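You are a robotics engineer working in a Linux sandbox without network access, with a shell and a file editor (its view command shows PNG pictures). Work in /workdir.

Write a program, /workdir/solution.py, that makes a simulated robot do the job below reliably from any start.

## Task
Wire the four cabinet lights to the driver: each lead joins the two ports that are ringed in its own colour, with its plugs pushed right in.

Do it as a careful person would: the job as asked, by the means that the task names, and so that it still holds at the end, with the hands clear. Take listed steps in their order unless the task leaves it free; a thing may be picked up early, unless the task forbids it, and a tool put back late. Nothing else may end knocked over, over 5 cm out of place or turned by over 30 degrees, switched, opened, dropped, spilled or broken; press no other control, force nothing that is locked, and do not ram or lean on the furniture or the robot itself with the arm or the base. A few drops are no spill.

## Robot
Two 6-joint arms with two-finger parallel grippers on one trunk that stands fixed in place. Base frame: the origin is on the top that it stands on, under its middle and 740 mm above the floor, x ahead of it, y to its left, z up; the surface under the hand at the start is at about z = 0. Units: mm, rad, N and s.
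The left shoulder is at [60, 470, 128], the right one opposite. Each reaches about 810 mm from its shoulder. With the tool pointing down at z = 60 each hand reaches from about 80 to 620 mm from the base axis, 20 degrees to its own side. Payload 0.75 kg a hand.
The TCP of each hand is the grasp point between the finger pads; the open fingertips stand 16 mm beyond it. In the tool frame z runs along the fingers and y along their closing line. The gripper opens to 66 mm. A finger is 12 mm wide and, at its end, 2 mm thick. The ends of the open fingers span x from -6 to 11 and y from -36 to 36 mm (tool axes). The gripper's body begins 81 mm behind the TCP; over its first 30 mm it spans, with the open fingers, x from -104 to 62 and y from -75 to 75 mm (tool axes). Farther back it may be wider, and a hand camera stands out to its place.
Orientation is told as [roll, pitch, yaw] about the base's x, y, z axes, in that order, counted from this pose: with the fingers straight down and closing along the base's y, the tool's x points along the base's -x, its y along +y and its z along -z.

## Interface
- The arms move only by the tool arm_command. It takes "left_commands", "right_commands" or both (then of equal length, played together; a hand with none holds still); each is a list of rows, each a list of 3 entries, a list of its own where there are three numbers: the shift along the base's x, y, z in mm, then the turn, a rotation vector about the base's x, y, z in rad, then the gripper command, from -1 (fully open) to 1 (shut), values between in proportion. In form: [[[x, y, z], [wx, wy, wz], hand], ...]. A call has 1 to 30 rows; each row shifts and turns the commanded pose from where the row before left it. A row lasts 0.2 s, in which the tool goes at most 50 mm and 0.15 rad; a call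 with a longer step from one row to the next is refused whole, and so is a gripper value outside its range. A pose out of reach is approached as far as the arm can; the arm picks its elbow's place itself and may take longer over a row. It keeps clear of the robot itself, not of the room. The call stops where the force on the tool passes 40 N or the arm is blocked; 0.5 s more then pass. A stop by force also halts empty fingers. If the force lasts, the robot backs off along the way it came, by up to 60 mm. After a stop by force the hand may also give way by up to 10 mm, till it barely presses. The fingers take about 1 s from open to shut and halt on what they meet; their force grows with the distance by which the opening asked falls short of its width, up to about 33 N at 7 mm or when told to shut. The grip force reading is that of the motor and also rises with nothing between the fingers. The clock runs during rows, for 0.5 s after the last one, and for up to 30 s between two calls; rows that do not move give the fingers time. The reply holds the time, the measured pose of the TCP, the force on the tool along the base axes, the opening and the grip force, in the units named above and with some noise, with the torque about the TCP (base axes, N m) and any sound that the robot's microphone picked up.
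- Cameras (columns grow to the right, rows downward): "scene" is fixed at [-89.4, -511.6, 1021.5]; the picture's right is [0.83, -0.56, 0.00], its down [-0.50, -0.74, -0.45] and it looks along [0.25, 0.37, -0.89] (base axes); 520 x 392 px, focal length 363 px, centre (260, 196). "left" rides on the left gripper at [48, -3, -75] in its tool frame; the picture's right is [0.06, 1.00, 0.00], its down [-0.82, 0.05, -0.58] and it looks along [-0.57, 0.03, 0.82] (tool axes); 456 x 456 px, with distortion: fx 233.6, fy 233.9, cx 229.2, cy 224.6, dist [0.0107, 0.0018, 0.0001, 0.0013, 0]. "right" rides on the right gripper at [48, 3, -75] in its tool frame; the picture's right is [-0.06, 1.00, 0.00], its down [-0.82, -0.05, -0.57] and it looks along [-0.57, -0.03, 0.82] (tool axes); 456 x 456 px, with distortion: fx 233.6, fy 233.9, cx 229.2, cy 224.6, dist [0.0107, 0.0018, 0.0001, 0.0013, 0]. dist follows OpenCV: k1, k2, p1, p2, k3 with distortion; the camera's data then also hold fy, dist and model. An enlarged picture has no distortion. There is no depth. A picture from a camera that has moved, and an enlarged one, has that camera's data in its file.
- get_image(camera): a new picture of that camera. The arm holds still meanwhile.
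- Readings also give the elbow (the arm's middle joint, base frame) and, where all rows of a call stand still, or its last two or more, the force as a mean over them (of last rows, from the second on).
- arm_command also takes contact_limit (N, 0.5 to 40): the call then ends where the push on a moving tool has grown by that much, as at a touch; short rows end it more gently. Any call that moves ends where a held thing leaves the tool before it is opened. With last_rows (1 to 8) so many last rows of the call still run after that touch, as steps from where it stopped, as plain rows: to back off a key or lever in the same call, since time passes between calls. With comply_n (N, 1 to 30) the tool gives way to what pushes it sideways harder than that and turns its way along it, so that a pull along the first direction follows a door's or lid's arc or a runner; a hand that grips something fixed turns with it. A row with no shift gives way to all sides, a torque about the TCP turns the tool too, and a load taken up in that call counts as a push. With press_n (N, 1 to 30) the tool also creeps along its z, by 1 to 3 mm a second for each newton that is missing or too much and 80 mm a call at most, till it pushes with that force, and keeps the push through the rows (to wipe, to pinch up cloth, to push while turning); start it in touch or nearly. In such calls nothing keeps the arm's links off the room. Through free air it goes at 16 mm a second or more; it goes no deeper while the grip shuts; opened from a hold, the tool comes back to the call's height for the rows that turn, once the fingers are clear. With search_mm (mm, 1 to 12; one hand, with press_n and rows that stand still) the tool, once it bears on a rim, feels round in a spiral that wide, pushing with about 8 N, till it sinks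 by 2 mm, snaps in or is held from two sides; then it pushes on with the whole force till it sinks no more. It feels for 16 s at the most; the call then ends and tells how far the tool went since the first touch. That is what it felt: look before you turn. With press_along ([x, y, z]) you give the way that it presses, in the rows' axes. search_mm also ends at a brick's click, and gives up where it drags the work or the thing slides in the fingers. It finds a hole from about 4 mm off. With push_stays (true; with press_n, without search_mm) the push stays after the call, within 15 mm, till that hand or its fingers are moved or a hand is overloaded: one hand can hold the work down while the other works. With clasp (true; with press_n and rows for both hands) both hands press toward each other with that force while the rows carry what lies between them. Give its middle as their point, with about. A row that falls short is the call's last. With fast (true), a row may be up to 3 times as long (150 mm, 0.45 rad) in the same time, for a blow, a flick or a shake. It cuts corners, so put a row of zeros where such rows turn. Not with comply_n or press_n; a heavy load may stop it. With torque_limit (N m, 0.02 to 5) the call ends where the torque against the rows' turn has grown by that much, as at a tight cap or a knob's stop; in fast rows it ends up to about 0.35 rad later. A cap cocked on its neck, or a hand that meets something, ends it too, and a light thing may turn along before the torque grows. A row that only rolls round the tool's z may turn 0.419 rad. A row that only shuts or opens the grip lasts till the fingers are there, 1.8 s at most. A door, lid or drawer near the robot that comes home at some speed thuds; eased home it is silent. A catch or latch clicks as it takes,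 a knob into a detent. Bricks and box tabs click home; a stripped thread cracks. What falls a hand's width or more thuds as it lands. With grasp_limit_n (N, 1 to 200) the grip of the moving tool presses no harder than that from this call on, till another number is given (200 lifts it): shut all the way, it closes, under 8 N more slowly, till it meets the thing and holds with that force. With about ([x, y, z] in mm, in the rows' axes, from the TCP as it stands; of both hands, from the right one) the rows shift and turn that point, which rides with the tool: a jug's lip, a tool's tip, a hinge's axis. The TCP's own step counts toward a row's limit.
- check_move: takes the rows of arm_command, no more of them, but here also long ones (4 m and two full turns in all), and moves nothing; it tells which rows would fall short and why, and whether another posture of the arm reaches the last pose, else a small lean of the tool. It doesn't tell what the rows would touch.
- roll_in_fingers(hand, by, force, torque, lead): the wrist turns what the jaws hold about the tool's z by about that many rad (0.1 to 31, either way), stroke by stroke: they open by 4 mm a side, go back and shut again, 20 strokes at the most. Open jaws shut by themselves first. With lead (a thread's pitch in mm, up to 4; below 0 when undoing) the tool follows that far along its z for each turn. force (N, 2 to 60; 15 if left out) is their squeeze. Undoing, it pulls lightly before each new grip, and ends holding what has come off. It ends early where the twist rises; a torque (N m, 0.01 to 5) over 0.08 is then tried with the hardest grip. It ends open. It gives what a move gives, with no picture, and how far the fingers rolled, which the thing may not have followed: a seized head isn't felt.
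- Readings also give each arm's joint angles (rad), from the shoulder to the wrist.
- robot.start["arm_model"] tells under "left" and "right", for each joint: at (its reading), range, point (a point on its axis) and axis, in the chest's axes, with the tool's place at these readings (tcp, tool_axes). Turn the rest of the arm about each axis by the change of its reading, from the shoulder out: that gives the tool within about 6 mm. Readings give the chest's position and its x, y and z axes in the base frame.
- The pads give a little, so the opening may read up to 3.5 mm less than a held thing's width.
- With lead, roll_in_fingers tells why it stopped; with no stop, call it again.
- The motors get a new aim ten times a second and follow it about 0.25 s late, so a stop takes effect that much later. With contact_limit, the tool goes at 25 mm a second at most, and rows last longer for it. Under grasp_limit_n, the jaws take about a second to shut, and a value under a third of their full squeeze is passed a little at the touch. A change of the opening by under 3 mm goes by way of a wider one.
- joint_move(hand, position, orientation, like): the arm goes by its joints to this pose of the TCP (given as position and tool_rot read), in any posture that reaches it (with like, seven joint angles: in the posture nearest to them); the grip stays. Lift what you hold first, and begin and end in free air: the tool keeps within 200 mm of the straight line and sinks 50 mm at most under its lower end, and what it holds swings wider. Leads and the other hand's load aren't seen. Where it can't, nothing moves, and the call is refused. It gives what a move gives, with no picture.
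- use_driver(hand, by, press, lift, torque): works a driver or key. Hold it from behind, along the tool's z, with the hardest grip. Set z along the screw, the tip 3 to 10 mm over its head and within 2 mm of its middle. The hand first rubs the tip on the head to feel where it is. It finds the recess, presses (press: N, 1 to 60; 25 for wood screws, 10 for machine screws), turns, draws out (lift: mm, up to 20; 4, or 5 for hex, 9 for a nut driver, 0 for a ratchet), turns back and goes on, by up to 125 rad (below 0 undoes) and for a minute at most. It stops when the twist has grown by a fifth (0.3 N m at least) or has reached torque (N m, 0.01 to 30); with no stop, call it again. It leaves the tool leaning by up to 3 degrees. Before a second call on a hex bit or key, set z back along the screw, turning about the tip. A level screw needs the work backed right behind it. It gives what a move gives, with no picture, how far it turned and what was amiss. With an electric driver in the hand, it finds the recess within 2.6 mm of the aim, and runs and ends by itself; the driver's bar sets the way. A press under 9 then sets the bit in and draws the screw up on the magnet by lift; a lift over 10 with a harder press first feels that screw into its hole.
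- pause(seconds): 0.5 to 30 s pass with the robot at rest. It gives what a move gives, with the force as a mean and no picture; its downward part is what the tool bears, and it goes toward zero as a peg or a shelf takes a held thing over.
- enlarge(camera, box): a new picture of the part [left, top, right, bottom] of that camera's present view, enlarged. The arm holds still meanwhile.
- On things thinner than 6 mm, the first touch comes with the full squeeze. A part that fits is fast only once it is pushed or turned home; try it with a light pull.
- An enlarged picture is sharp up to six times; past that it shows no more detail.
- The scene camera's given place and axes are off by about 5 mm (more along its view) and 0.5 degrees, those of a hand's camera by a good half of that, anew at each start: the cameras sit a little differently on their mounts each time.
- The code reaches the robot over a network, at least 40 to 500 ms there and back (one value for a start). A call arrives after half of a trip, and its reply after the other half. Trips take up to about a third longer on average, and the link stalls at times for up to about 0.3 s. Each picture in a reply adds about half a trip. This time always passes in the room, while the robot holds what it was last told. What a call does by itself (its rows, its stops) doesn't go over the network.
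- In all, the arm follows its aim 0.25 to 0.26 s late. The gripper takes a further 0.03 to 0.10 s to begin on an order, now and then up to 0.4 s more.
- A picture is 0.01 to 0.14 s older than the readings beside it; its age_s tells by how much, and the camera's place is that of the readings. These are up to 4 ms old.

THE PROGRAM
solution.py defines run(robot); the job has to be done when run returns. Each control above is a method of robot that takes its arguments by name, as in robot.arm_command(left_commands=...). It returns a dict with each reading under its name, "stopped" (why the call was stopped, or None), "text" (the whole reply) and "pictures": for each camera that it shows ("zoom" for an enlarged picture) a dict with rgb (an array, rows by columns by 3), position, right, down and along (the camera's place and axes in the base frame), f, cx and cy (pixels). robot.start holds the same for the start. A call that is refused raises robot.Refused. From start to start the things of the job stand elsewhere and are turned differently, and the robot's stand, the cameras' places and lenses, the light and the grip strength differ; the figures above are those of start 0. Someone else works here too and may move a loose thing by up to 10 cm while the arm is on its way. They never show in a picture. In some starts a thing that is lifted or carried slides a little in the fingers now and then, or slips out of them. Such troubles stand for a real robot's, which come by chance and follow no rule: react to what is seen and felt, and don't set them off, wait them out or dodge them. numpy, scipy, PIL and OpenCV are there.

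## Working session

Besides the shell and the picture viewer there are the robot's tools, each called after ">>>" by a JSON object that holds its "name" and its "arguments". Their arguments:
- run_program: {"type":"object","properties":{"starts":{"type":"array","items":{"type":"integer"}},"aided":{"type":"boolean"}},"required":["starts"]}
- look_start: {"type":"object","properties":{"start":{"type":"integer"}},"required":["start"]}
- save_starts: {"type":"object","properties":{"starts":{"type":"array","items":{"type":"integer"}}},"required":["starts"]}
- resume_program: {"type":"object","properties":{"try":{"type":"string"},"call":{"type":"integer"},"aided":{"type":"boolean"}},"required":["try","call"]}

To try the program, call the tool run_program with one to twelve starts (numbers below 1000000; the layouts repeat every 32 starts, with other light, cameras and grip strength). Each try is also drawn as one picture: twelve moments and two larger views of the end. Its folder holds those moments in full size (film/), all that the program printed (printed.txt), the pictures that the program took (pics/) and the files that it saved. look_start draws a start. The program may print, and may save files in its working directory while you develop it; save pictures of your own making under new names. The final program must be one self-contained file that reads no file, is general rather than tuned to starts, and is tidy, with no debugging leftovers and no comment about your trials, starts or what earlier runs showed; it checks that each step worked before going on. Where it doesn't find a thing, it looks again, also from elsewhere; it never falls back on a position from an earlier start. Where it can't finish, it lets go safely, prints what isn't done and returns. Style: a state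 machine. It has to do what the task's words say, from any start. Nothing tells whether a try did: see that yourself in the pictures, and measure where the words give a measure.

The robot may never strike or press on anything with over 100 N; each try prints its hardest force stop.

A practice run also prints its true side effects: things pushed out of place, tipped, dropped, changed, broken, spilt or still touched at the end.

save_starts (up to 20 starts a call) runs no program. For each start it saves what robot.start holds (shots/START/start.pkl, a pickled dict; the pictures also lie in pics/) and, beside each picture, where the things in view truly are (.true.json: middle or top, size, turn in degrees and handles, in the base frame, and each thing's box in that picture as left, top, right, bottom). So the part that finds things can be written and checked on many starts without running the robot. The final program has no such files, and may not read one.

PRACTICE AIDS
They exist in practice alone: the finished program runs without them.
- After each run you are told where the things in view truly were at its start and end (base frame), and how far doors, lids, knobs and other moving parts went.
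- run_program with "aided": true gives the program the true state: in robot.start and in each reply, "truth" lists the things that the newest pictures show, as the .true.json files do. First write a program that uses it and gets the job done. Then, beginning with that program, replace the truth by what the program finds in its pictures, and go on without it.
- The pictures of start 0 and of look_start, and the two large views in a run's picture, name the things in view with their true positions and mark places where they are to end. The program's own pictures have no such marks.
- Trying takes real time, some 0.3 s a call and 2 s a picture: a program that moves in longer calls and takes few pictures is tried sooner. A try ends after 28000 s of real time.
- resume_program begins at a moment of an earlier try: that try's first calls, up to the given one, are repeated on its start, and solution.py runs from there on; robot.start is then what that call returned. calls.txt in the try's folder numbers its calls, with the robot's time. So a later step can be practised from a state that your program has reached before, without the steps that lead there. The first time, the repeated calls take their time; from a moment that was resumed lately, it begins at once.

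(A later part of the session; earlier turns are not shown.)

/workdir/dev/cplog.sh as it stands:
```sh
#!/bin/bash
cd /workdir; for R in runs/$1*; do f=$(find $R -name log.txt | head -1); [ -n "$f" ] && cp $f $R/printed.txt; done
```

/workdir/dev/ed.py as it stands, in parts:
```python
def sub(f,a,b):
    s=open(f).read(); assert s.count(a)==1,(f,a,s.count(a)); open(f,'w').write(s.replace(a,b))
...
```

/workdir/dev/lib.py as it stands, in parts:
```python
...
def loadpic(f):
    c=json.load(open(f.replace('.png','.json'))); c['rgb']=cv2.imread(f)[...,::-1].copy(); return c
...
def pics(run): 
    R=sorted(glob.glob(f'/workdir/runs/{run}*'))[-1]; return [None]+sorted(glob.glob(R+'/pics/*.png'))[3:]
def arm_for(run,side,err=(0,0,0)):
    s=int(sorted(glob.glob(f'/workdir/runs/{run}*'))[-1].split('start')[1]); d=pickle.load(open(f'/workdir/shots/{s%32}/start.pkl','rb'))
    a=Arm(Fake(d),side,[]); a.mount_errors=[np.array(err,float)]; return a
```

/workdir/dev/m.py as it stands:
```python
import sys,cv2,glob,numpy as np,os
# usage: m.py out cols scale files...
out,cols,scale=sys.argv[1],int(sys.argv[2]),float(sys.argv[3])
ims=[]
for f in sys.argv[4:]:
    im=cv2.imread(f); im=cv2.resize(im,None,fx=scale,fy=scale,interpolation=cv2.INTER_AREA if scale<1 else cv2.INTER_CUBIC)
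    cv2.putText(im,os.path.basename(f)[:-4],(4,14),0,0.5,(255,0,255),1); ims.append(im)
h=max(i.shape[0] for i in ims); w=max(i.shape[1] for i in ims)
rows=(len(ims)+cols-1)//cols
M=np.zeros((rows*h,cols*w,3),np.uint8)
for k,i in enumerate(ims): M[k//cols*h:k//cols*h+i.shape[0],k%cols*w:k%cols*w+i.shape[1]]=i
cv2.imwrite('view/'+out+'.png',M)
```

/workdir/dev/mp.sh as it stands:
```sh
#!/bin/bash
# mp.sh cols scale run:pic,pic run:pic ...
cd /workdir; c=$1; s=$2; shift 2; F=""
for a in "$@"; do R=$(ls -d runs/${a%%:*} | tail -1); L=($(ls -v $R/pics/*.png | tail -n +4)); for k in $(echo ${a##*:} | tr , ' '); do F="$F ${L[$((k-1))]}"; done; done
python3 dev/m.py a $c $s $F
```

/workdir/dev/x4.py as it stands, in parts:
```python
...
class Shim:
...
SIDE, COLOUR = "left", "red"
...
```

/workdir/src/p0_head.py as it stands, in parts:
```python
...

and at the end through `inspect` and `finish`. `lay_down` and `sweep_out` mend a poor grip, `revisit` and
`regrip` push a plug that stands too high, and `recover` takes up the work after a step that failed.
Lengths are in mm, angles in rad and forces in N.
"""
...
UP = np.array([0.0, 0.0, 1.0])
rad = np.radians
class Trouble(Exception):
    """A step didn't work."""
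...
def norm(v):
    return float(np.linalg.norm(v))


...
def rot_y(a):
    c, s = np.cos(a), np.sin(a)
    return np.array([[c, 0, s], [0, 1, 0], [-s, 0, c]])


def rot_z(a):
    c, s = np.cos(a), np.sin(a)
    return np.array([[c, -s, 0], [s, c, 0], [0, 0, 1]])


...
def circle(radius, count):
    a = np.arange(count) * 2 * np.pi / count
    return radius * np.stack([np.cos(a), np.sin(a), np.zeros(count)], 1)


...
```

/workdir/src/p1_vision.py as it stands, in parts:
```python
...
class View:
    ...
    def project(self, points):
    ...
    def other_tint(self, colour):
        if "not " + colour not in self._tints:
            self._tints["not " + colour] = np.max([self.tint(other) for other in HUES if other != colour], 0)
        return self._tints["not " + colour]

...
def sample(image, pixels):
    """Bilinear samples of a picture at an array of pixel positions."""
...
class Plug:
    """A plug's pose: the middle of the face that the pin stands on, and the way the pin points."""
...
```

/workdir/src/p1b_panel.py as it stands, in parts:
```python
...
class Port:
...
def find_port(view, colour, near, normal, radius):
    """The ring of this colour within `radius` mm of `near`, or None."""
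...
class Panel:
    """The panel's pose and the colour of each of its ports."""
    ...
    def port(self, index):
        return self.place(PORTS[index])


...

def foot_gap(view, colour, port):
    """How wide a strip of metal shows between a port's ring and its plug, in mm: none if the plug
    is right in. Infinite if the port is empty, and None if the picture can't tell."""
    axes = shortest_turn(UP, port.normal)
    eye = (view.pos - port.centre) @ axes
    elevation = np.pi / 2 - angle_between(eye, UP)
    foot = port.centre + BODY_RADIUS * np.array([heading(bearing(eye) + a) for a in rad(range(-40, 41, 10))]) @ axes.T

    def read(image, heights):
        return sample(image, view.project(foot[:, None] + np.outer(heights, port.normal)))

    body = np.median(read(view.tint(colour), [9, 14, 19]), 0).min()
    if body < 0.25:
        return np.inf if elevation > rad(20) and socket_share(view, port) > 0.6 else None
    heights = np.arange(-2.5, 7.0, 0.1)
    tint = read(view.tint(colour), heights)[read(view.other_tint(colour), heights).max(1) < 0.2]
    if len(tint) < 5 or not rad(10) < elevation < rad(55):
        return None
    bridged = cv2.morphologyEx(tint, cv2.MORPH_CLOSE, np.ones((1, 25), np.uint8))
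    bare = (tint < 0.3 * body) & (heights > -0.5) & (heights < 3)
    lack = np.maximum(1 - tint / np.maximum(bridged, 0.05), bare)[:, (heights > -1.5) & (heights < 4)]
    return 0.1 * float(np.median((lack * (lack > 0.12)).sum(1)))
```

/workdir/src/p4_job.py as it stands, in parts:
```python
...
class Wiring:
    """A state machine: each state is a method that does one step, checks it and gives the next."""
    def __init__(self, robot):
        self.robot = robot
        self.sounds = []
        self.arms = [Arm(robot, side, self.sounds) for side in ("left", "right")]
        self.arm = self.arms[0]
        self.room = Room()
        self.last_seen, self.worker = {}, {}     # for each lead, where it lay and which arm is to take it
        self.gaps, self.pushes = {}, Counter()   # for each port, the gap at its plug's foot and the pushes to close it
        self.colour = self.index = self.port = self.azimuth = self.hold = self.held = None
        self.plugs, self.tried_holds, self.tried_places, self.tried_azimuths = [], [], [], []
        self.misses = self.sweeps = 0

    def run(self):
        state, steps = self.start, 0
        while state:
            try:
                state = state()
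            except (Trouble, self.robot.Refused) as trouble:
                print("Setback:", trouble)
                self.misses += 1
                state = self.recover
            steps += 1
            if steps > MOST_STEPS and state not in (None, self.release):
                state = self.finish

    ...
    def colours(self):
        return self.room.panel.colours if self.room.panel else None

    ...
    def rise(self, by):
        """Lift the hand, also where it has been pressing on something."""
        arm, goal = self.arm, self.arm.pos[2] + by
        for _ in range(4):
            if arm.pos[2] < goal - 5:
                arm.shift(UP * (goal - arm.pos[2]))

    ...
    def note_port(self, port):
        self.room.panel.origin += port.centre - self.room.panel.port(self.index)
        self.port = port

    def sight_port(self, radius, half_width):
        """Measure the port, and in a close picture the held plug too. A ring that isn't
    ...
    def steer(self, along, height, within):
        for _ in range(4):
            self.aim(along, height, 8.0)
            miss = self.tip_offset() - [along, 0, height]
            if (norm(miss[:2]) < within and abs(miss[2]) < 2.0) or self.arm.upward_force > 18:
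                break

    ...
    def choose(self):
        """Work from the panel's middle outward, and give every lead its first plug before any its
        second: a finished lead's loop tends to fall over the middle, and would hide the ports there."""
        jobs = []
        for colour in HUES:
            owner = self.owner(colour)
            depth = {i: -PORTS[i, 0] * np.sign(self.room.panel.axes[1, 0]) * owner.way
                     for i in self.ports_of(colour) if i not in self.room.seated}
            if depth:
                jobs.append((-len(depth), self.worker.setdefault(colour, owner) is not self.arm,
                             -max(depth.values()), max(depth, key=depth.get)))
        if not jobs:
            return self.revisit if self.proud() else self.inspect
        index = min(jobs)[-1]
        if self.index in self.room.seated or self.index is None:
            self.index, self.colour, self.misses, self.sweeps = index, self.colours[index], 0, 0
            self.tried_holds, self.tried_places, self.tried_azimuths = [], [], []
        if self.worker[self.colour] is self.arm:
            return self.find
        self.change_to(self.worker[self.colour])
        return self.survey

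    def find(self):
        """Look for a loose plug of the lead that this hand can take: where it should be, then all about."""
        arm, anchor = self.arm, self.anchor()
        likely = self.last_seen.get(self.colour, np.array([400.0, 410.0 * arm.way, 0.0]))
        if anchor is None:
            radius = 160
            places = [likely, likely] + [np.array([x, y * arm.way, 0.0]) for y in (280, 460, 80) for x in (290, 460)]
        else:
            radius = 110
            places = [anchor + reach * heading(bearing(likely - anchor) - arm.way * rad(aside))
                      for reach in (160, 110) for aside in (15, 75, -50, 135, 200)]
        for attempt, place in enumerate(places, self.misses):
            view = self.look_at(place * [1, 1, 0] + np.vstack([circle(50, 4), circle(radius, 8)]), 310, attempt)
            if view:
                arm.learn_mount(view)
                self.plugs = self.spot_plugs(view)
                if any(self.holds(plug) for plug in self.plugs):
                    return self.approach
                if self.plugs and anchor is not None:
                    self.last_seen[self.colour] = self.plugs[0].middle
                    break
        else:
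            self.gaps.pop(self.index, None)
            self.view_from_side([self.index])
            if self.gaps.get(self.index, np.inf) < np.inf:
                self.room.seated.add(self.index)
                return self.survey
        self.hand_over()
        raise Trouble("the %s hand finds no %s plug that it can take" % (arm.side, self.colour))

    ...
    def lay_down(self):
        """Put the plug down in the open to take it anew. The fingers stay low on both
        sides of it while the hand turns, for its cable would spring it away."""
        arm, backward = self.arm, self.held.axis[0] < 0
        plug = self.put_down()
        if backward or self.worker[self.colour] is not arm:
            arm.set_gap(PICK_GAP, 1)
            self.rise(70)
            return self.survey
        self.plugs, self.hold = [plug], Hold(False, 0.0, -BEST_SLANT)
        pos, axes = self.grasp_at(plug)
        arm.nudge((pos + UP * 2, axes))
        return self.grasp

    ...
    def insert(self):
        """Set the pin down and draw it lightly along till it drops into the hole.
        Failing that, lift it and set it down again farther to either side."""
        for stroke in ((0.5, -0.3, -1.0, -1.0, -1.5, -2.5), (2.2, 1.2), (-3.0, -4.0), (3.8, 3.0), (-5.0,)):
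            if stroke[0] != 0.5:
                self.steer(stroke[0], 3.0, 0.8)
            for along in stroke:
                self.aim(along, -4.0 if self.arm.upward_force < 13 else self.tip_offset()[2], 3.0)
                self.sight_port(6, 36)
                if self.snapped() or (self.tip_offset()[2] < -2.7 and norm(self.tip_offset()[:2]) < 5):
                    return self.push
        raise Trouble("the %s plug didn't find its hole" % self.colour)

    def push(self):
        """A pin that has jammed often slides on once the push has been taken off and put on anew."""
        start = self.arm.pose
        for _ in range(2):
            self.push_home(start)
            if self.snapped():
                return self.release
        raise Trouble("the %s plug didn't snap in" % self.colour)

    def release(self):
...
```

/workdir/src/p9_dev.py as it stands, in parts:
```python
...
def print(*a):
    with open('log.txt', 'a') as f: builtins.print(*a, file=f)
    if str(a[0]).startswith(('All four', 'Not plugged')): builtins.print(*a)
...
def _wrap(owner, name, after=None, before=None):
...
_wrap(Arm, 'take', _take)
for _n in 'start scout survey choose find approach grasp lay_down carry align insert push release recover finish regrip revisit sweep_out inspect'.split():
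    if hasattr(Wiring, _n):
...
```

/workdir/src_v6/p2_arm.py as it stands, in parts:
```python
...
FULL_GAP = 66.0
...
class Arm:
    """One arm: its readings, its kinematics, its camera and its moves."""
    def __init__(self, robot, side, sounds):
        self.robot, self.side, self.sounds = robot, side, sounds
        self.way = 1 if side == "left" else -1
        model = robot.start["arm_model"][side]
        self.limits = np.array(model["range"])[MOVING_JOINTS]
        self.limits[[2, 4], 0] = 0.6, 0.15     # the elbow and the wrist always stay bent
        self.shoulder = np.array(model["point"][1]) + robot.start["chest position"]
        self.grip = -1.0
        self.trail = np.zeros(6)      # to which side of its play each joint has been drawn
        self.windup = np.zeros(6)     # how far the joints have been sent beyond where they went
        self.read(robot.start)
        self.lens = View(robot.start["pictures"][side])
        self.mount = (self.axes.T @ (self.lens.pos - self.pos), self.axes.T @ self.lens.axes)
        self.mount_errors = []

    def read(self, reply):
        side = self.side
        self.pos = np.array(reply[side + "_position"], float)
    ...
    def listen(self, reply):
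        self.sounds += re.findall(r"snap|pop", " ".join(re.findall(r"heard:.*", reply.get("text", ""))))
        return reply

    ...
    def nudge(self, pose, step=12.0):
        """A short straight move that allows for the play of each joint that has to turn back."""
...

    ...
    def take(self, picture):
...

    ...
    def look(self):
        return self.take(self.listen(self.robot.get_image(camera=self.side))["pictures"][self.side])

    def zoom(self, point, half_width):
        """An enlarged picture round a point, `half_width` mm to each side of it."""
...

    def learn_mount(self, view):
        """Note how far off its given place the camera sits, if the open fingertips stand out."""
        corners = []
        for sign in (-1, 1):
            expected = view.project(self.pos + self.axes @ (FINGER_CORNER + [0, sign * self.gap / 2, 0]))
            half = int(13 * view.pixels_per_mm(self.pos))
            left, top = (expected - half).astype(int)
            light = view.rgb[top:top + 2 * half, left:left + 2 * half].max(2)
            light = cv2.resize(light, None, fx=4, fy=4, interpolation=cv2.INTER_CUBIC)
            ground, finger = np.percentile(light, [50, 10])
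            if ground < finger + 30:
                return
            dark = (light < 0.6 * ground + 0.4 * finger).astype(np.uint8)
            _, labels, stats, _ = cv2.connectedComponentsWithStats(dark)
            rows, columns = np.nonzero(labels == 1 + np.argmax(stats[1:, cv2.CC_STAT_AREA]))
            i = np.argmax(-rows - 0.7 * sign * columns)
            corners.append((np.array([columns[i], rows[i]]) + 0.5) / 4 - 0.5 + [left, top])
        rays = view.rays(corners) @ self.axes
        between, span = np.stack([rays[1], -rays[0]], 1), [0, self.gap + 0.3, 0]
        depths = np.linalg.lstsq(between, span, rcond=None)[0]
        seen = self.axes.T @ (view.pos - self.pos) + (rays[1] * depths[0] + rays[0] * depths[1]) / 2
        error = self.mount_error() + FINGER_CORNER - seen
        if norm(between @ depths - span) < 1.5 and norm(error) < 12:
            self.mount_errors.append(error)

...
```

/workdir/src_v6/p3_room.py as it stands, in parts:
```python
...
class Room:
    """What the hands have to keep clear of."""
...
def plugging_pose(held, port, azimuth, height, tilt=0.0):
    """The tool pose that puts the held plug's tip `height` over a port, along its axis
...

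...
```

```bash
cd /workdir; diff src_v6/p4_job.py src/p4_job.py | head -150; grep -nE "examine|== (regrip|revisit|inspect|finish)|SEATED" runs/032_start99/printed.txt | cut -c1-110
```

```text
345,349c345,349
<     def push_home(self):
<         """Push till the plug snaps, and a little more; then stop pressing. A load makes the soft
<         wrist creep aside, which would jam the pin, so each short step also steers the hand back."""
<         arm, (pos, axes), down = self.arm, self.arm.pose, -self.port.normal
<         windup, steps_left = arm.windup, 16
---
>     def push_home(self, start):
>         """Push till the plug snaps, and a little more; then stop pressing. A load makes the soft arm creep
>         aside, which tilts and jams the pin, so each short step also steers back to the line through `start`."""
>         arm, (pos, axes), down = self.arm, start, -self.port.normal
>         windup, steps_left = arm.windup, 28
352,354c352,354
<                 on_axis = pos + (arm.pos - pos) @ down * down
<                 arm.nudge((on_axis + 0.5 * (on_axis - arm.pos) + 3 * down, axes), 5.0)
<                 steps_left = min(steps_left - 1, 2) if self.snapped() else steps_left - 1
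---
>                 back = pos + (arm.pos - pos) @ down * down - arm.pos
>                 arm.nudge((arm.pos + 1.5 * back + np.clip(2.4 - norm(back), 0.6, 1.8) * down, axes), 5.0)
>                 steps_left = min(steps_left - 1, 4) if self.snapped() else steps_left - 1
566c566
<                 if self.snapped() or self.tip_offset()[2] < -2.7:
---
>                 if self.snapped() or (self.tip_offset()[2] < -2.7 and norm(self.tip_offset()[:2]) < 5):
571a572
>         start = self.arm.pose
573c574
<             self.push_home()
---
>             self.push_home(start)
588c589
<         if self.index in self.proud() and not self.pushes[self.index]:
---
>         if 0.12 < self.gaps.get(self.index, 0.0) < np.inf and not self.pushes[self.index]:
640c641
<         self.push_home()
---
>         self.push_home(arm.pose)
673,674c674,676
<         missing = ["%s at the %s" % (self.colours[i] if self.colours else "a plug", "driver" if PORTS[i, 1] < 0 else "light")
<                    for i in range(len(PORTS)) if i not in self.room.seated - self.proud()]
---
>         missing = ["%s at the %s" % (colour, "driver" if PORTS[i, 1] < 0 else "light")
>                    for i, colour in enumerate(self.colours or ["a plug"] * len(PORTS))
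>                    if i not in self.room.seated - self.proud()]
59:    SEATED red off along -0.8 across -1.9 h -10.6
62:    examine 1 pic21 q0.54 0.00 
119:    SEATED yellow off along 0.4 across -1.5 h -10.0
122:    examine 5 pic49 q0.50 0.00 
196:    SEATED blue off along -2.0 across 0.5 h -10.4
199:    examine 2 pic80 q0.56 0.00 
259:    SEATED green off along -3.4 across 0.7 h -10.4
262:    examine 6 pic102 q0.41 None 
313:    SEATED green off along -2.1 across -0.1 h -10.8
316:    examine 3 pic123 q0.52 None 
365:    SEATED blue off along -2.0 across 0.5 h -9.2
368:    examine 7 pic142 q0.39 None 
416:    SEATED yellow off along -5.5 across 0.7 h -11.0
419:    examine 0 pic160 q0.37 0.00 
469:    SEATED red off along -0.8 across -0.8 h -10.5
472:    examine 4 pic178 q0.48 0.13 
473:== regrip t829 pic178 left red 4
474:    examine 4 pic179 q0.44 0.11 
475:    examine 4 pic180 q0.54 0.00 
476:    examine 4 pic181 q0.54 0.00 
477:    examine 4 pic182 q0.52 0.00 
489:    SEATED red off along -0.6 across -1.5 h -6.5
492:    examine 4 pic183 q0.54 0.00 
496:== inspect t858 pic184 left red 4
497:    examine 0 pic186 None None 
498:    examine 1 pic187 q0.48 0.00 
499:    examine 4 pic188 q0.56 None 
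500:    examine 5 pic189 q0.56 None 
501:    examine 0 pic191 q0.41 inf EMPTY
502:    examine 4 pic192 q0.54 None 
503:    examine 5 pic193 q0.56 None 
504:    examine 4 pic195 None None 
505:    examine 5 pic196 None None 
506:    examine 4 pic198 q0.56 0.00 
507:    examine 5 pic199 q0.56 0.00 
508:    examine 2 pic201 q0.54 None 
509:    examine 3 pic202 q0.44 0.00 
510:    examine 6 pic203 q0.43 None 
511:    examine 7 pic204 q0.56 0.07 
512:    examine 2 pic206 q0.50 None 
513:    examine 6 pic207 q0.59 None 
514:    examine 2 pic209 q0.56 0.00 
515:    examine 6 pic210 q0.52 None 
516:    examine 6 pic212 q0.57 None 
517:    examine 6 pic214 None None 
518:    examine 6 pic216 None None 
519:    examine 6 pic218 None None 
520:    examine 6 pic220 None None 
548:    examine 0 pic266 q0.35 0.00 EMPTY
552:== inspect t1078 pic267 left yellow 0
553:    examine 0 pic269 q0.41 0.00 
554:    examine 1 pic270 q0.56 0.00 
555:    examine 4 pic271 q0.50 0.00 
556:    examine 5 pic272 q0.50 0.00 
557:    examine 2 pic274 q0.56 None 
558:    examine 3 pic275 q0.56 None 
559:    examine 6 pic276 q0.57 1.88 
560:    examine 7 pic277 q0.56 0.00 
561:    examine 2 pic279 q0.56 None 
562:    examine 3 pic280 q0.56 0.00 
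563:    examine 2 pic282 q0.56 None 
564:    examine 2 pic284 None None 
565:    examine 2 pic286 q0.56 None 
566:    examine 2 pic288 q0.56 0.00 
570:== revisit t1126 pic289 right yellow 0
571:== regrip t1134 pic289 right green 6
572:    examine 6 pic290 q0.48 2.24 
573:    examine 6 pic291 q0.46 2.24 
574:    examine 6 pic292 None 2.24 
575:    examine 6 pic293 q0.39 0.00 
591:    SEATED green off along -0.2 across 3.5 h -7.9
594:    examine 6 pic294 q0.35 None 
598:== inspect t1166 pic295 right green 6
599:    examine 0 pic297 q0.31 None 
600:    examine 1 pic298 q0.56 None 
601:    examine 4 pic299 q0.56 0.00 
602:    examine 5 pic300 q0.54 None 
603:    examine 0 pic302 q0.35 None 
604:    examine 1 pic303 q0.41 None 
605:    examine 5 pic304 q0.54 None 
606:    examine 0 pic306 q0.37 None 
607:    examine 1 pic307 q0.56 0.00 
608:    examine 5 pic308 q0.44 None 
609:    examine 0 pic310 q0.50 None 
610:    examine 5 pic311 q0.46 None 
611:    examine 2 pic313 None None 
612:    examine 3 pic314 q0.56 0.00 
613:    examine 6 pic315 q0.56 0.00 
614:    examine 7 pic316 q0.56 0.00 
615:    examine 2 pic318 q0.56 0.00 
616:    examine 0 pic320 q0.39 0.00 
617:    examine 5 pic321 None None 
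618:    examine 5 pic323 None None 
619:    examine 5 pic325 q0.56 0.00 
620:== finish t1212 pic325 left green 6
```

```bash
cd /workdir; cat dev/zs.py; ls runs/032_start99; cat dev/t42.py; python3 dev/t42.py 028 3 | tail -20; python3 dev/t42.py 032 3 | tail -20
```

```text
calls.txt
film
film.png
log.txt
pics
printed.txt
solution.py
import re,glob,sys,numpy as np
rows=[]
for R in sorted(glob.glob('/workdir/runs/%s_*'%sys.argv[1])):
    L=open(R+'/printed.txt').read().split('\n')
    H=[i for i,l in enumerate(L) if l.startswith('== ')]
    for a,b,c in zip(H,H[1:],H[2:]):
        if L[b].startswith('== push'):
            ins=[re.search(r'off along (\S+) across (\S+) h (\S+) az (\S+).* ang (\S+) ahead (\S+)',l) for l in L[a:b]]; ins=[[float(x) for x in m.groups()] for m in ins if m]
            az=np.radians(ins[-1][3]); Fm=np.array([[np.cos(az),-np.sin(az),0],[np.sin(az),np.cos(az),0],[0,0,1]])
            P=[];snap=None
            for l in L[b:c]:
                m=re.match(r'\s+push \[(.*?)\] F (\S+) q5 (\S+)',l)
                if m: P.append(([float(x) for x in m[1].split()],float(m[2]),float(m[3])))
                if 'heard: snap' in l: snap=len(P)+1
            if not P: continue
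            X=(np.array([p[0] for p in P])-P[0][0])@Fm
            rows.append((snap or 99,R.split('start')[1],L[b].split()[-1],ins[-1],P[0][2],X[1:9]))
for s,st,i,ins,q5,X in sorted(rows,key=lambda r:-r[0])[:int(sys.argv[2])]:
    print('%2d %s/%s al %.1f ac %.1f h %.1f az %d sl %d q5 %.1f'%(s,st,i,*ins[:5],q5),'| al',' '.join('%.1f'%x for x in X[:,0]),'| ac',' '.join('%.1f'%x for x in X[:,1]),'| z',' '.join('%.0f'%x for x in X[:,2]))
print(np.bincount([min(r[0],12) for r in rows]))
99 22/5 al -1.9 ac 0.0 h -3.4 az 60 sl 33 q5 1.1 | al -0.5 -1.2 -1.5 -1.7 -2.2 -2.4 -2.4 -2.5 | ac 0.1 0.1 0.0 0.0 -0.1 -0.1 -0.1 -0.2 | z -1 -1 -1 -2 -2 -2 -2 -2
99 25/0 al -8.1 ac 0.4 h -3.6 az 150 sl 26 q5 0.9 | al -0.7 -0.9 -0.9 -1.0 -1.1 -1.2 -1.5 -1.0 | ac 0.5 0.0 0.3 0.2 0.3 0.2 0.4 0.3 | z -3 -4 -5 -6 -6 -6 -7 -7
99 26/5 al -2.6 ac 0.0 h -3.1 az 60 sl 33 q5 1.2 | al -0.5 -1.4 -1.9 -2.5 -2.7 -2.9 -3.0 -3.1 | ac -0.2 -0.5 -0.4 -0.4 -0.5 -0.5 -0.6 -0.4 | z -1 -1 -2 -2 -2 -2 -2 -2
[ 0  0  5 41 26  9  5  2  6  2  0  0  4]
99 101/6 al -0.9 ac -0.0 h -3.3 az -60 sl 44 q5 0.9 | al -0.1 -0.2 -0.6 -3.7 -3.6 -3.6 -3.6 -3.5 | ac 0.2 0.2 0.5 0.0 -0.0 -0.0 -0.0 -0.1 | z -0 -0 -1 -2 -2 -2 -2 -2
99 101/6 al -0.8 ac 0.1 h -3.1 az -30 sl 48 q5 1.4 | al -0.1 -0.2 -0.3 -0.4 -0.5 -0.6 -1.1 -1.4 | ac 0.1 0.2 0.2 0.1 0.3 0.4 0.4 0.4 | z 0 -1 -1 -1 -1 -1 -1 -1
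99 101/6 al -1.6 ac 0.2 h -3.5 az -90 sl 45 q5 0.5 | al -0.2 -0.2 -0.7 -1.1 -1.4 -1.6 -1.6 -1.7 | ac 0.0 0.0 0.1 0.2 -0.1 -0.3 -0.2 -0.1 | z -0 -1 -2 -2 -2 -2 -3 -3
[ 0  0  0  0  2 13 11  9  0  6  5  6 43]
```

```bash
cd /workdir; cp -r src src_v7; cat dev/ed.py; cat > dev/e7.py <<'EOF'
from ed import *
sub(A,'''        self.mount_errors = []

    def read''','''        self.mount_errors = []
        self.learn_mount(self.lens)

    def read''')
sub(A,'''        return self.take(self.listen(self.robot.get_image(camera=self.side))["pictures"][self.side])
''','''        picture = self.listen(self.robot.get_image(camera=self.side))["pictures"][self.side]
        self.learn_mount(self.take(picture))
        return self.take(picture)
''')
sub(A,'''if the open fingertips stand out."""
        corners = []
''','''if the open fingertips stand out."""
        if self.gap < FULL_GAP - 3:
            return
        corners = []
''')
sub(A,'norm(error) < 12:','norm(error) < 18:')
sub(J,'''            if view:
                arm.learn_mount(view)
                self.plugs''','''            if view and arm.mount_errors:
                self.plugs''')
sub(J,'''        if backward or self.worker[self.colour] is not arm:
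''','''        if backward or self.worker[self.colour] is not arm or len(self.tried_places) % 3 == 0:
''')
sub(J,'windup, steps_left = arm.windup, 28','windup, steps_left = arm.windup, 16')
sub(J,'''np.clip(2.4 - norm(back), 0.6, 1.8) * down, axes), 5.0)
                steps_left = min(steps_left - 1, 4)''','''3 * down, axes), 5.0)
                steps_left = min(steps_left - 1, 2)''')
sub(J,'except (Trouble, self.robot.Refused) as trouble:\n                print("Setback:"','except (Trouble, ValueError, self.robot.Refused) as trouble:\n                print("Setback:"')
EOF
PYTHONPATH=dev python3 dev/e7.py; diff -r src_v7 src; cat dev/build.sh; grep -c "== regrip" runs/032*/printed.txt runs/028*/printed.txt
```

```text
def sub(f,a,b):
    s=open(f).read(); assert s.count(a)==1,(f,a,s.count(a)); open(f,'w').write(s.replace(a,b))
def between(f,a,b,new):
    s=open(f).read(); i=s.index(a); j=s.index(b,i) if b else len(s); open(f,'w').write(s[:i]+new+s[j:])
H,V,P,A,R,J,D=['/workdir/src/'+n+'.py' for n in 'p0_head p1_vision p1b_panel p2_arm p3_room p4_job p9_dev'.split()]
diff -r src_v7/p2_arm.py src/p2_arm.py
38a39
>         self.learn_mount(self.lens)
200c201,203
<         return self.take(self.listen(self.robot.get_image(camera=self.side))["pictures"][self.side])
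---
>         picture = self.listen(self.robot.get_image(camera=self.side))["pictures"][self.side]
>         self.learn_mount(self.take(picture))
>         return self.take(picture)
211a215,216
>         if self.gap < FULL_GAP - 3:
>             return
232c237
<         if norm(between @ depths - span) < 1.5 and norm(error) < 12:
---
>         if norm(between @ depths - span) < 1.5 and norm(error) < 18:
diff -r src_v7/p4_job.py src/p4_job.py
30c30
<             except (Trouble, self.robot.Refused) as trouble:
---
>             except (Trouble, ValueError, self.robot.Refused) as trouble:
349c349
<         windup, steps_left = arm.windup, 28
---
>         windup, steps_left = arm.windup, 16
353,354c353,354
<                 arm.nudge((arm.pos + 1.5 * back + np.clip(2.4 - norm(back), 0.6, 1.8) * down, axes), 5.0)
<                 steps_left = min(steps_left - 1, 4) if self.snapped() else steps_left - 1
---
>                 arm.nudge((arm.pos + 1.5 * back + 3 * down, axes), 5.0)
>                 steps_left = min(steps_left - 1, 2) if self.snapped() else steps_left - 1
420,421c420
<             if view:
<                 arm.learn_mount(view)
---
>             if view and arm.mount_errors:
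496c495
<         if backward or self.worker[self.colour] is not arm:
---
>         if backward or self.worker[self.colour] is not arm or len(self.tried_places) % 3 == 0:
#!/bin/bash
cd /workdir; if [ "$1" = final ]; then cat src/p[0-8]*.py > solution.py; else cat src/p*.py $1 > solution.py; fi; python3 -m py_compile solution.py && wc -l solution.py
runs/032_start101/printed.txt:3
runs/032_start104/printed.txt:0
runs/032_start105/printed.txt:1
runs/032_start106/printed.txt:1
runs/032_start108/printed.txt:0
runs/032_start109/printed.txt:0
runs/032_start110/printed.txt:1
runs/032_start111/printed.txt:1
runs/032_start115/printed.txt:0
runs/032_start97/printed.txt:1
runs/032_start98/printed.txt:1
runs/032_start99/printed.txt:2
runs/028_start22/printed.txt:0
runs/028_start23/printed.txt:0
runs/028_start24/printed.txt:0
runs/028_start25/printed.txt:1
runs/028_start26/printed.txt:1
runs/028_start27/printed.txt:0
runs/028_start28/printed.txt:0
runs/028_start29/printed.txt:1
runs/028_start30/printed.txt:0
runs/028_start31/printed.txt:0
runs/028_start38/printed.txt:0
runs/028_start39/printed.txt:0
```

```bash
cd /workdir; grep -nE "^== (align|push|insert|release|recover).* green 6|Setback" runs/032_start101/printed.txt | head -60
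```

```text
227:== align t348 pic70 right green 6
233:== insert t359 pic75 right green 6
238:== push t368 pic79 right green 6
273:Setback: the green plug didn't snap in
274:== recover t397 pic79 right green 6
278:== align t404 pic81 right green 6
284:== insert t417 pic86 right green 6
287:== push t422 pic88 right green 6
317:Setback: the green plug didn't snap in
318:== recover t447 pic88 right green 6
322:== align t456 pic90 right green 6
328:== insert t471 pic95 right green 6
333:== push t477 pic99 right green 6
372:Setback: the green plug didn't snap in
373:== recover t509 pic99 right green 6
389:== align t551 pic105 right green 6
395:== insert t566 pic110 right green 6
406:== push t590 pic120 right green 6
448:Setback: the green plug didn't snap in
449:== recover t625 pic120 right green 6
453:== align t632 pic122 right green 6
458:== insert t643 pic126 right green 6
461:== push t646 pic128 right green 6
490:== release t668 pic128 right green 6
514:== release t692 pic133 right green 6
579:Setback: the right hand finds no blue plug that it can take
598:Setback: the left hand finds no blue plug that it can take
791:== release t1161 pic237 right green 6
```

```bash
cd /workdir; dev/mp.sh 4 0.8 032_start101:72,75,79,83,86,92,95,107,110,124,126,128
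```

```text
(no output)
```

View /workdir/view/a.png

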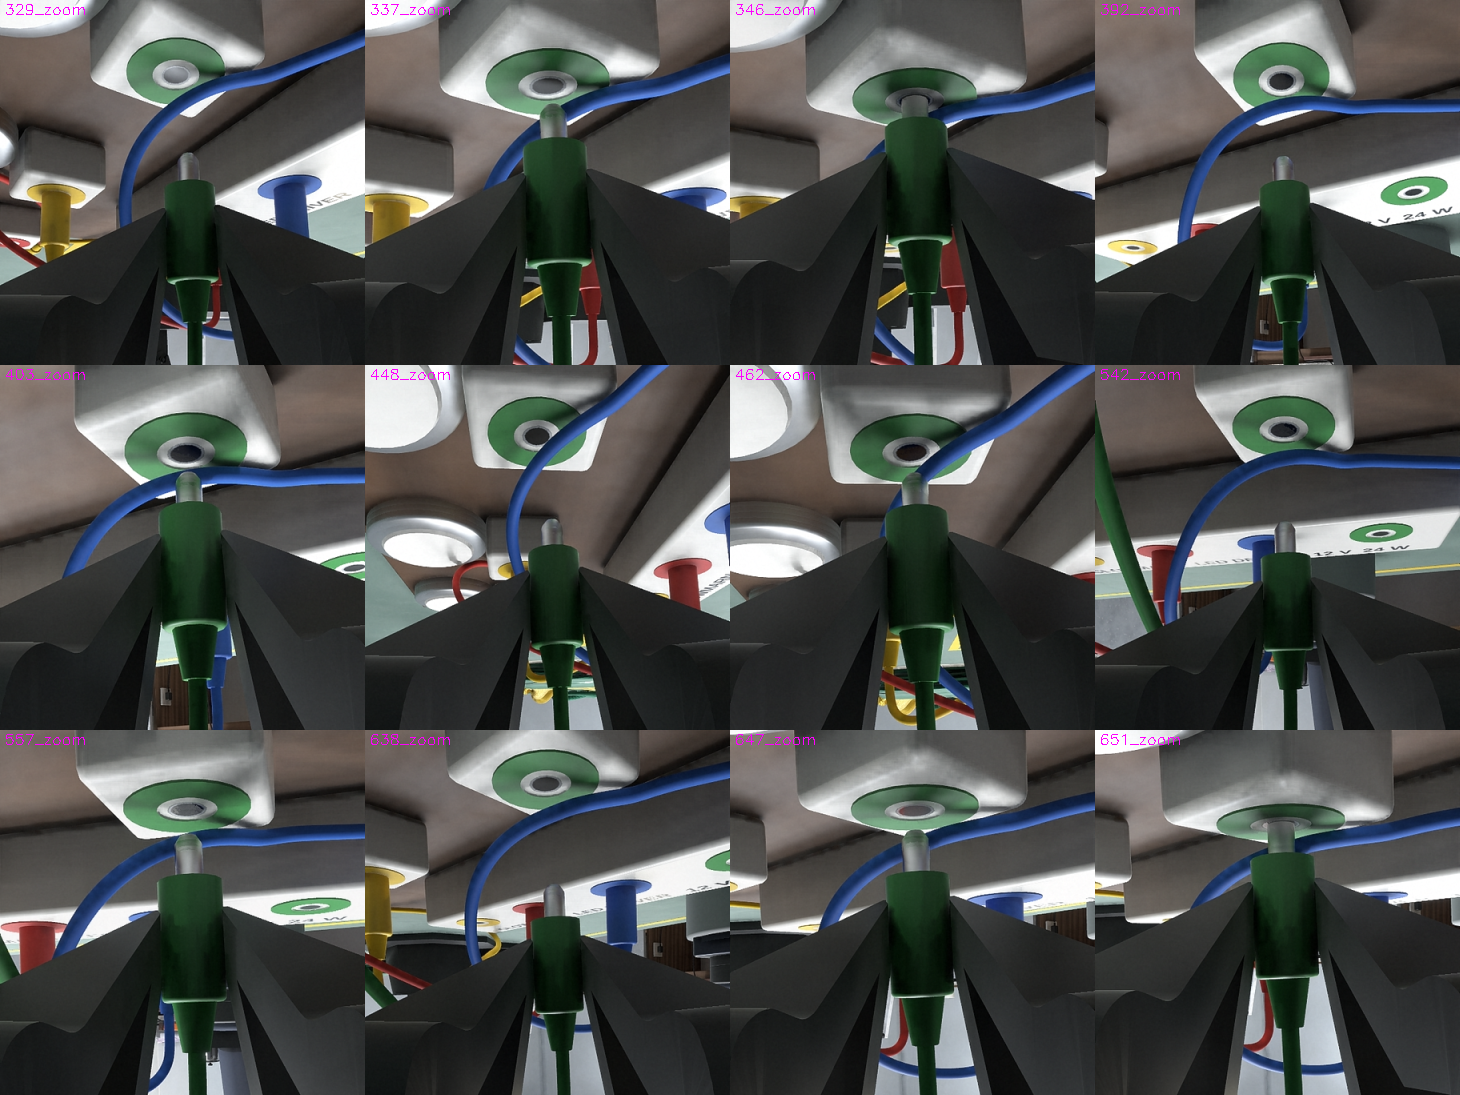

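```bash
cd /workdir; cat dev/x4.py; sed -n 340,350p runs/032_start101/calls.txt | cut -c1-200; sed -n 378,393p runs/032_start101/calls.txt | cut -c1-160; sed -n 205,240p runs/032_start101/printed.txt | cut -c1-170; grep -E "panel|mount" runs/032_start101/printed.txt | head -12; sed -n 268,280p runs/032_start101/printed.txt
```

```text
MODEL = {'left': {'range': [[-3.05433, 3.05433], [-1.81514, 1.22173], [0.0, 0.0], [0.03491, 3.10669], [-3.05433, 3.05433], [-1.8326, 2.19911], [-3.05433, 3.05433]], 'point': [[60.0, 470.0, -48.0], [60.0, 470.0, 0.0], [60.0, 470.0, 0.0], [141.4, 367.8, 276.6], [266.0, 211.5, 284.1], [328.3, 133.4, 287.8], [326.8, 135.1, 183.1]]}, 'right': {'range': [[-3.05433, 3.05433], [-1.81514, 1.22173], [0.0, 0.0], [0.03491, 3.10669], [-3.05433, 3.05433], [-1.8326, 2.19911], [-3.05433, 3.05433]], 'point': [[60.0, -470.0, -48.0], [60.0, -470.0, 0.0], [60.0, -470.0, 0.0], [138.0, -372.3, 279.2], [262.7, -216.0, 284.8], [325.1, -137.9, 287.6], [323.6, -139.7, 182.8]]}}
class Shim:
    def __init__(self, robot):
        self.r = robot; self.start = dict(robot.start, arm_model=MODEL); self.start["chest position"] = np.array([-0.1, 0.0, 127.9])
        self.start["pictures"] = robot.get_image(camera=SIDE)["pictures"]
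    def __getattr__(self, n): return getattr(self.r, n)
SIDE, COLOUR = "left", "red"
def run(robot):
    w = Wiring.__new__(Wiring); w.robot = robot; w.sounds = []
    arm = w.arm = Arm(Shim(robot), SIDE, w.sounds); arm.grip = 1.0
    w.port = Port(arm.pos, UP, 1.0)
    pos, axes = arm.pose
    now, low = arm.inverse(arm.pose), arm.inverse((pos - UP * 3, axes)); arm.trail = np.sign(low - now)
    def tell(tag):
        r = robot.get_image(camera=SIDE)
        T = r['truth']; T = T['things'] if isinstance(T, dict) else T
        P = [t for t in T if t['name'] == COLOUR + ' barrel plug' and t['centre'][2] > 40]
        builtins.print(tag, arm.pos, np.round(np.degrees(rotvec_of(arm.axes @ axes.T)), 1), 'F', arm.upward_force, [(t['centre'], t.get('tilt'), t.get('foot_top_z')) for t in P], w.sounds)
    tell('before')
    w.push_home(); tell('push 1')
    w.push_home(); tell('push 2')
    arm.set_gap(17.0); tell('loose')
    arm.shift(UP * 2); arm.set_gap(0.0, 6); tell('shut')
    w.push_home(); tell('push 3')
    arm.set_gap(24.0); tell('open')
340 396.6 s arm_command
341 398.1 s arm_command
342 398.9 s arm_command
343 399.0 s enlarge
344 399.8 s check_move
345 402.1 s arm_command
346 402.2 s check_move
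347 403.6 s arm_command
348 403.7 s enlarge
349 404.5 s enlarge
350 405.6 s arm_command
378 432.0 s arm_command
379 433.1 s arm_command
380 433.9 s arm_command
381 434.8 s arm_command
382 435.6 s arm_command
383 436.4 s arm_command
384 437.2 s arm_command
385 438.1 s arm_command
386 438.9 s arm_command
387 439.9 s arm_command
388 441.1 s arm_command
389 442.0 s arm_command
390 442.8 s arm_command
391 443.9 s arm_command
392 444.8 s arm_command
393 445.8 s arm_command
    examine 2 pic60 q0.56 0.00 
== survey t299 pic60 right blue 2
   panel (array([243.3,  37. ,   8.4]), -95, 'yrbgrygb')
== choose t306 pic61 right blue 2
== find t306 pic61 right green 6
   mount [array([ 0.8, -1.3, -6. ])] 2
   spot green [Plug([ 368.9 -354.6   14.5] brg 94 dip -4 q0.98 m0.08), Plug([ 327.4 -353.7   17.2] brg 93 dip -5 q0.87 m0.16)]
== approach t311 pic63 right green 6
   again Plug([ 372.8 -374.5   10.6] brg 91 dip -0 q0.66 m0.13) tool [ 366.5 -379.2   94.4]
    hold False [  0. -40.] room 13
== grasp t327 pic64 right green 6
   again Plug([ 371.9 -375.9    4.2] brg 91 dip 2 q0.96 m0.06) tool [ 371.6 -396.5   42.5]
    hold False [  0. -40.] room 7
   again Plug([ 371.1 -376.     3.7] brg 91 dip 0 q0.98 m0.06) tool [ 372.1 -397.7   13.8]
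    hold False [  0. -40.] room 7
   again Plug([ 371.  -376.2    3.9] brg 91 dip 0 q0.90 m0.07) tool [ 371.7 -397.9   12.3]
    hold False [  0. -40.] room 7
   again Plug([ 371.  -376.1    4. ] brg 91 dip 0 q0.96 m0.06) tool [ 371.9 -397.7   12.2]
    hold False [  0. -40.] room 7
   grip held [11.4 -0.4 20.1] ang 42.4 ahead 5.6 q0.88 True
== carry t338 pic69 right green 6
   grip held [11.   0.  20.5] ang 43.9 ahead 5.6 q0.84 True
== align t348 pic70 right green 6
    port [276.7 -26.1  40.5] q0.78 off along -18.1 across -11.8 h 33.5 az -60 held [11.   0.  20.5] ang 43.9 ahead 5.6 q0.84
    port [279.3 -27.8  39.8] q0.63 off along -3.0 across -2.2 h 21.4 az -60 held [11.1 -0.1 20.2] ang 44.0 ahead 5.5 q0.78
    port [279.6 -28.6  39.1] q0.56 off along -1.8 across 0.1 h 4.6 az -60 held [11.1 -0.2 20.2] ang 44.0 ahead 5.5 q0.80
    port [279.7 -28.4  39.5] q0.57 off along -1.0 across 0.1 h 3.1 az -60 held [11.2 -0.2 20.1] ang 43.9 ahead 5.4 q0.75
    port [279.9 -28.6  39.2] q0.61 off along -0.9 across -0.5 h 4.7 az -60 held [11.2 -0.3 20. ] ang 44.0 ahead 5.4 q0.73
== insert t359 pic75 right green 6
    port [279.4 -28.4  39.1] q0.56 off along 0.9 across 1.4 h -0.7 az -60 held [11.2 -0.3 20. ] ang 43.9 ahead 5.4 q0.68
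    port [279.6 -28.9  39.4] q0.52 off along -1.5 across 0.3 h -2.2 az -60 held [11.2 -0.3 20. ] ang 43.9 ahead 5.4 q0.68
    port [279.3 -28.6  39.3] q0.50 off along -1.1 across -0.1 h -2.5 az -60 held [11.2 -0.  19.9] ang 44.0 ahead 5.3 q0.60
    port [279.5 -28.4  39.2] q0.46 off along -0.9 across -0.0 h -3.3 az -60 held [11.2 -0.  19.8] ang 44.0 ahead 5.3 q0.62
== push t368 pic79 right green 6
      from [282.  -34.2  67. ]
      push [283.5 -35.9  64.1] F 7.6 q5 0.95
   panel (array([252.2,  17.4,  10.6]), -96, 'yrbgrygb')
   mount [array([ 1.9, -1.3,  1.7])] 1
   panel (array([250.2,  13.1,  10. ]), -96, 'yrbgrygb')
   mount [array([ 1.9, -1.3,  1.6])] 2
   panel (array([250.6,  13.3,  11. ]), -96, 'yrbgrygb')
   panel (array([253. ,  36.2,   4.1]), -96, 'yrbgrygb')
   mount [array([ 0.6, -1.4, -5.5])] 1
   panel (array([243.3,  37. ,   8.4]), -95, 'yrbgrygb')
   mount [array([ 0.8, -1.3, -6. ])] 2
   panel (array([234.5,  17.4,   9. ]), -97, 'yrbgrygb')
   mount [array([ 0.8, -1.3, -6. ])] 2
   mount [array([ 0.6, -1.3, -5.7])] 3
      push [282.2 -33.7  59.8] F 17.5 q5 0.95
      push [282.2 -33.7  59.6] F 20.1 q5 0.95
      push [282.2 -33.6  59.6] F 21.5 q5 0.95
      push [282.2 -33.6  59.6] F 23.0 q5 0.95
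      relax [282.3 -34.   60. ] F 1.6
Setback: the green plug didn't snap in
== recover t397 pic79 right green 6
   grip held [10.4 -0.1 19.6] ang 48.1 ahead 4.7 q0.65 True
== carry t399 pic80 right green 6
   grip held [10.4 -0.1 19.4] ang 48.3 ahead 4.5 q0.75 True
== align t404 pic81 right green 6
    port [272.5 -27.3  39.1] q0.69 off along 4.9 across 1.8 h 27.4 az -30 held [10.4 -0.1 19.4] ang 48.3 ahead 4.5 q0.75
    port [273.1 -28.3  39.2] q0.63 off along -3.3 across 0.4 h 21.4 az -30 held [10.4 -0.1 19.4] ang 48.3 ahead 4.6 q0.74
```

```bash
cd /workdir; cat > dev/e8.py <<'EOF'
from ed import *
sub(P,'''def foot_gap(view''','''def cable_beside(view, colour, port):
    """The direction from a port's hole to another lead's cable that lies on its ring, or None."""
    offsets = np.vstack([circle(radius, 4 * radius) for radius in (2, 4, 6, 8, 10)])
    covered = offsets[sample(view.other_tint(colour), view.project(port.centre + UP * 2 + offsets)) > 0.35, :2]
    if len(covered) < 5:
        return None
    middle = covered.mean(0)
    across = np.linalg.svd(covered - middle)[2][1]
    return np.r_[across if across @ middle > 0 else -across, 0.0]


def foot_gap(view''')
sub(J,'''        raise Trouble("the %s plug didn't find its hole" % self.colour)
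''','''        return self.brush
''')
sub(J,'''        raise Trouble("the %s plug didn't snap in" % self.colour)
''','''        return self.brush

    def brush(self):
        """The plug hasn't gone in. Lift it, and if a cable lies by the hole, brush that away with the pin."""
        arm = self.arm
        self.rise(28)
        self.brushes += 1
        found = self.brushes % 3 and self.sight_port(15, 46)
        way = cable_beside(arm.zoom(self.port.centre, 30), self.colour, self.port) if found else None
        if way is None:
            raise Trouble("the %s plug didn't go in" % self.colour)
        self.steer(0.0, 7.0, 1.5)
        self.sight_port(6, 36)
        pos, axes = plugging_pose(self.held, self.port, self.azimuth, 1.5)
        for reach in (-3, -3, 1, 5, 9, 13, 17, 22):
            arm.nudge((pos + reach * way, axes), 6.0)
        self.rise(28)
        return self.align
''')
sub(J,'self.misses = self.sweeps = 0','self.misses = self.sweeps = self.brushes = 0')
sub(J,'''            self.index, self.colour, self.misses, self.sweeps = index, self.colours[index], 0, 0
''','''            self.index, self.colour = index, self.colours[index]
            self.misses = self.sweeps = self.brushes = 0
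''')
sub(H,'''`lay_down` and `sweep_out` mend a poor grip, `revisit` and
`regrip` push a plug that stands too high, and `recover` takes up the work after a step that failed.
''','''`lay_down` and `sweep_out` mend a poor grip, `brush` clears
a port of cables, `revisit` and `regrip` push a plug that stands too high, and `recover` takes up the work
after a step that failed.
''')
sub(D,"sweep_out inspect'","sweep_out inspect brush'")
open(D,'a').write("_wrap(globals(), 'cable_beside', lambda r, *a: print('   cable', r))\n")
EOF
PYTHONPATH=dev python3 dev/e8.py
python3 - <<'EOF'
s=open('/workdir/dev/x4.py').read()
s=s[:s.index('SIDE, COLOUR')]+'''SIDE, COLOUR = "right", "green"
def run(robot):
    w = Wiring.__new__(Wiring); w.robot = robot; w.sounds = []
    arm = w.arm = Arm(Shim(robot), SIDE, w.sounds); arm.grip = 1.0; w.arms = [None, arm]
    arm.mount_errors = [np.array([0.7, -1.35, -5.75])]
    w.room = Room(); w.room.panel = Panel(np.array([243.3, 37, 8.4]), rot_z(rad(-95)), 'yellow red blue green red yellow green blue'.split())
    w.room.seated = {1, 5, 2}; w.index = 6; w.colour = 'green'; w.azimuth = rad(-60)
    w.held = Plug([11.2, 0, 19.8], rot_y(-rad(44))[:, 0], 0.8)
    w.note_port(Port(np.array([279.5, -28.4, 39.2]), UP, 0.5))
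    w.last_seen, w.worker, w.gaps, w.pushes = {}, {}, {}, Counter()
    w.plugs, w.tried_holds, w.tried_places, w.tried_azimuths = [], [], [], []
    w.misses = w.sweeps = w.brushes = 0
    state = w.brush
    try:
        for _ in range(12):
            state = state()
            if state.__name__ in ('survey', 'lay_down'): break
    except Trouble as t: print('Setback', t)
'''
open('/workdir/dev/x6.py','w').write(s)
EOF
dev/build.sh dev/x6.py; cat > dev/t44.py <<'EOF'
import sys; sys.path.insert(0,'dev')
from lib import *
P=pics('032_start101')
for k,c in ((72,[279.3,-27.8,39.8]),(83,[273.1,-28.3,39.2])):
    a=arm_for('032_start101','right',[0.7,-1.35,-5.75]); v=a.take(loadpic(P[k]))
    p=find_port(v,'green',np.array(c),UP,15); print(p.centre,cable_beside(v,'green',p))
EOF
python3 dev/t44.py
```

```text
1868 solution.py
[272.31 -37.39  39.15] None
Traceback (most recent call last):
  File "/workdir/dev/t44.py", line 6, in <module>
    p=find_port(v,'green',np.array(c),UP,15); print(p.centre,cable_beside(v,'green',p))
                                                    ^^^^^^^^
AttributeError: 'NoneType' object has no attribute 'centre'
```

```bash
cd /workdir; sed -i "s#return \[None\]+sorted(glob.glob(R+'/pics/\*.png'))\[3:\]#return [None]+sorted(glob.glob(R+'/pics/*.png'),key=lambda f:int(os.path.basename(f).split('_')[0]))[3:]#" dev/lib.py; python3 dev/t44.py
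```

```text
[279.31 -27.79  39.84] [-0.94  0.35  0.  ]
[273.12 -28.27  39.23] [-0.97  0.26  0.  ]
```

>>> {"name": "resume_program", "arguments": {"try": "032_start101", "call": 340}}

```text
start 101: the program ran to its end; ended at 435 s after 41 calls; force stops 0; side effects: none; picture: runs/033_start101/film.png
truly, at the start (base frame, mm): red light lead middle [306.0, 544.0, 4.0]; red barrel plug middle [336.0, 445.0, 7.0], turned 18.0 degrees; red barrel plug middle [373.0, 466.0, 6.0], turned 26.0 degrees; yellow light lead middle [308.0, 553.0, 5.0]; yellow barrel plug middle [247.0, 468.0, 6.0], turned 152.0 degrees; yellow barrel plug middle [279.0, 457.0, 7.0], turned 140.0 degrees; green light lead middle [356.0, -485.0, 3.0]; green barrel plug middle [328.0, -386.0, 7.0], turned -166.0 degrees; green barrel plug middle [370.0, -383.0, 7.0], turned -23.0 degrees; blue light lead middle [276.0, -512.0, 3.0]; blue barrel plug middle [289.0, -410.0, 7.0], turned -20.0 degrees; cabinet light panel middle [262.0, 16.0, 21.0], turned -94.0 degrees
truly, at the end (base frame, mm): red light lead middle [273.0, 94.0, 45.0]; red barrel plug middle [253.0, 237.0, 8.0], turned -170.0 degrees; red barrel plug middle [209.0, 43.0, 54.0], turned -106.0 degrees; yellow light lead middle [224.0, 139.0, 44.0]; yellow barrel plug middle [257.0, 291.0, 7.0], turned 165.0 degrees; yellow barrel plug middle [284.0, 62.0, 47.0], turned -155.0 degrees; green light lead middle [323.0, -78.0, 41.0]; green barrel plug middle [275.0, -38.0, 46.0], turned -52.0 degrees; blue light lead middle [231.0, -54.0, 51.0]; blue barrel plug middle [204.0, -7.0, 54.0], turned -73.0 degrees; cabinet light panel middle [260.0, 13.0, 21.0], turned -95.0 degrees
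```

```bash
cd /workdir; dev/cplog.sh 033; cut -c1-140 runs/033_start101/printed.txt; ls runs/033_start101/pics; python3 dev/m.py a 5 0.6 $(ls -v runs/033_start101/pics/*zoom.png | tail -15)
```

```text
   mount [] 0
== brush t0 pic0 right green 6
    port [277.2 -31.6  39.8] q0.57 off along -0.2 across 0.7 h 19.1 az -60 held [ 9.2  0.4 18. ] ang 44.0 ahead 2.6 q0.67
   cable [-0.9  0.4  0. ]
    port [277.3 -31.9  39.3] q0.56 off along -1.0 across 0.5 h 7.6 az -60 held [ 9.1  0.8 18.2] ang 44.1 ahead 2.6 q0.69
== align t412 pic3 right green 6
    port [276.8 -31.9  40.3] q1.00 off along -18.5 across -12.5 h 27.3 az -60 held [ 9.1  0.8 18.2] ang 44.1 ahead 2.6 q0.69
    port [277.4 -31.5  39.8] q0.83 off along 0.1 across -0.7 h 20.3 az -60 held [ 9.1  0.8 18.2] ang 44.1 ahead 2.6 q0.69
    port [277.4 -32.1  39.3] q0.74 off along 0.4 across -0.2 h 2.3 az -60 held [ 9.1  0.9 18.4] ang 44.1 ahead 2.7 q0.62
== insert t418 pic6 right green 6
    port [277.6 -32.4  39.1] q0.70 off along -0.8 across 0.1 h -1.3 az -60 held [ 9.   0.9 18.4] ang 44.1 ahead 2.7 q0.67
    port [277.6 -32.7  38.7] q0.61 off along -0.9 across -0.1 h -4.1 az -60 held [ 9.   1.1 18.5] ang 44.1 ahead 2.8 q0.71
== push t422 pic8 right green 6
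      from [281.3 -38.6  63.3]
      push [281.1 -38.6  63.3] F 8.0 q5 0.95
      push [280.9 -38.5  62.6] F 10.9 q5 0.95
      push [281.1 -38.8  59.4] F 11.6 q5 0.95
      r t426 n2 [281.2 -38.5  57.4] F [-1.2 -7.  12.5] gap 11.7 q5 0.94 ['heard: snap']
      push [281.2 -38.5  57.4] F 12.5 q5 0.94
      push [281.2 -38.4  57.3] F 15.7 q5 0.94
      push [281.2 -38.4  57.2] F 19.4 q5 0.94
      relax [281.2 -38.5  57.3] F 5.9
    SEATED green off along -1.0 across -0.2 h -10.0
== release t429 pic8 right green 6
      opened [280.6 -38.9  55.3] F 3.2 23.8
    examine 6 pic9 q0.56 0.00 
381_right.json
381_right.png
384_zoom.json
384_zoom.png
385_zoom.json
385_zoom.png
389_zoom.json
389_zoom.png
400_zoom.json
400_zoom.png
403_zoom.json
403_zoom.png
406_zoom.json
406_zoom.png
408_zoom.json
408_zoom.png
410_zoom.json
410_zoom.png
422_zoom.json
422_zoom.png
```

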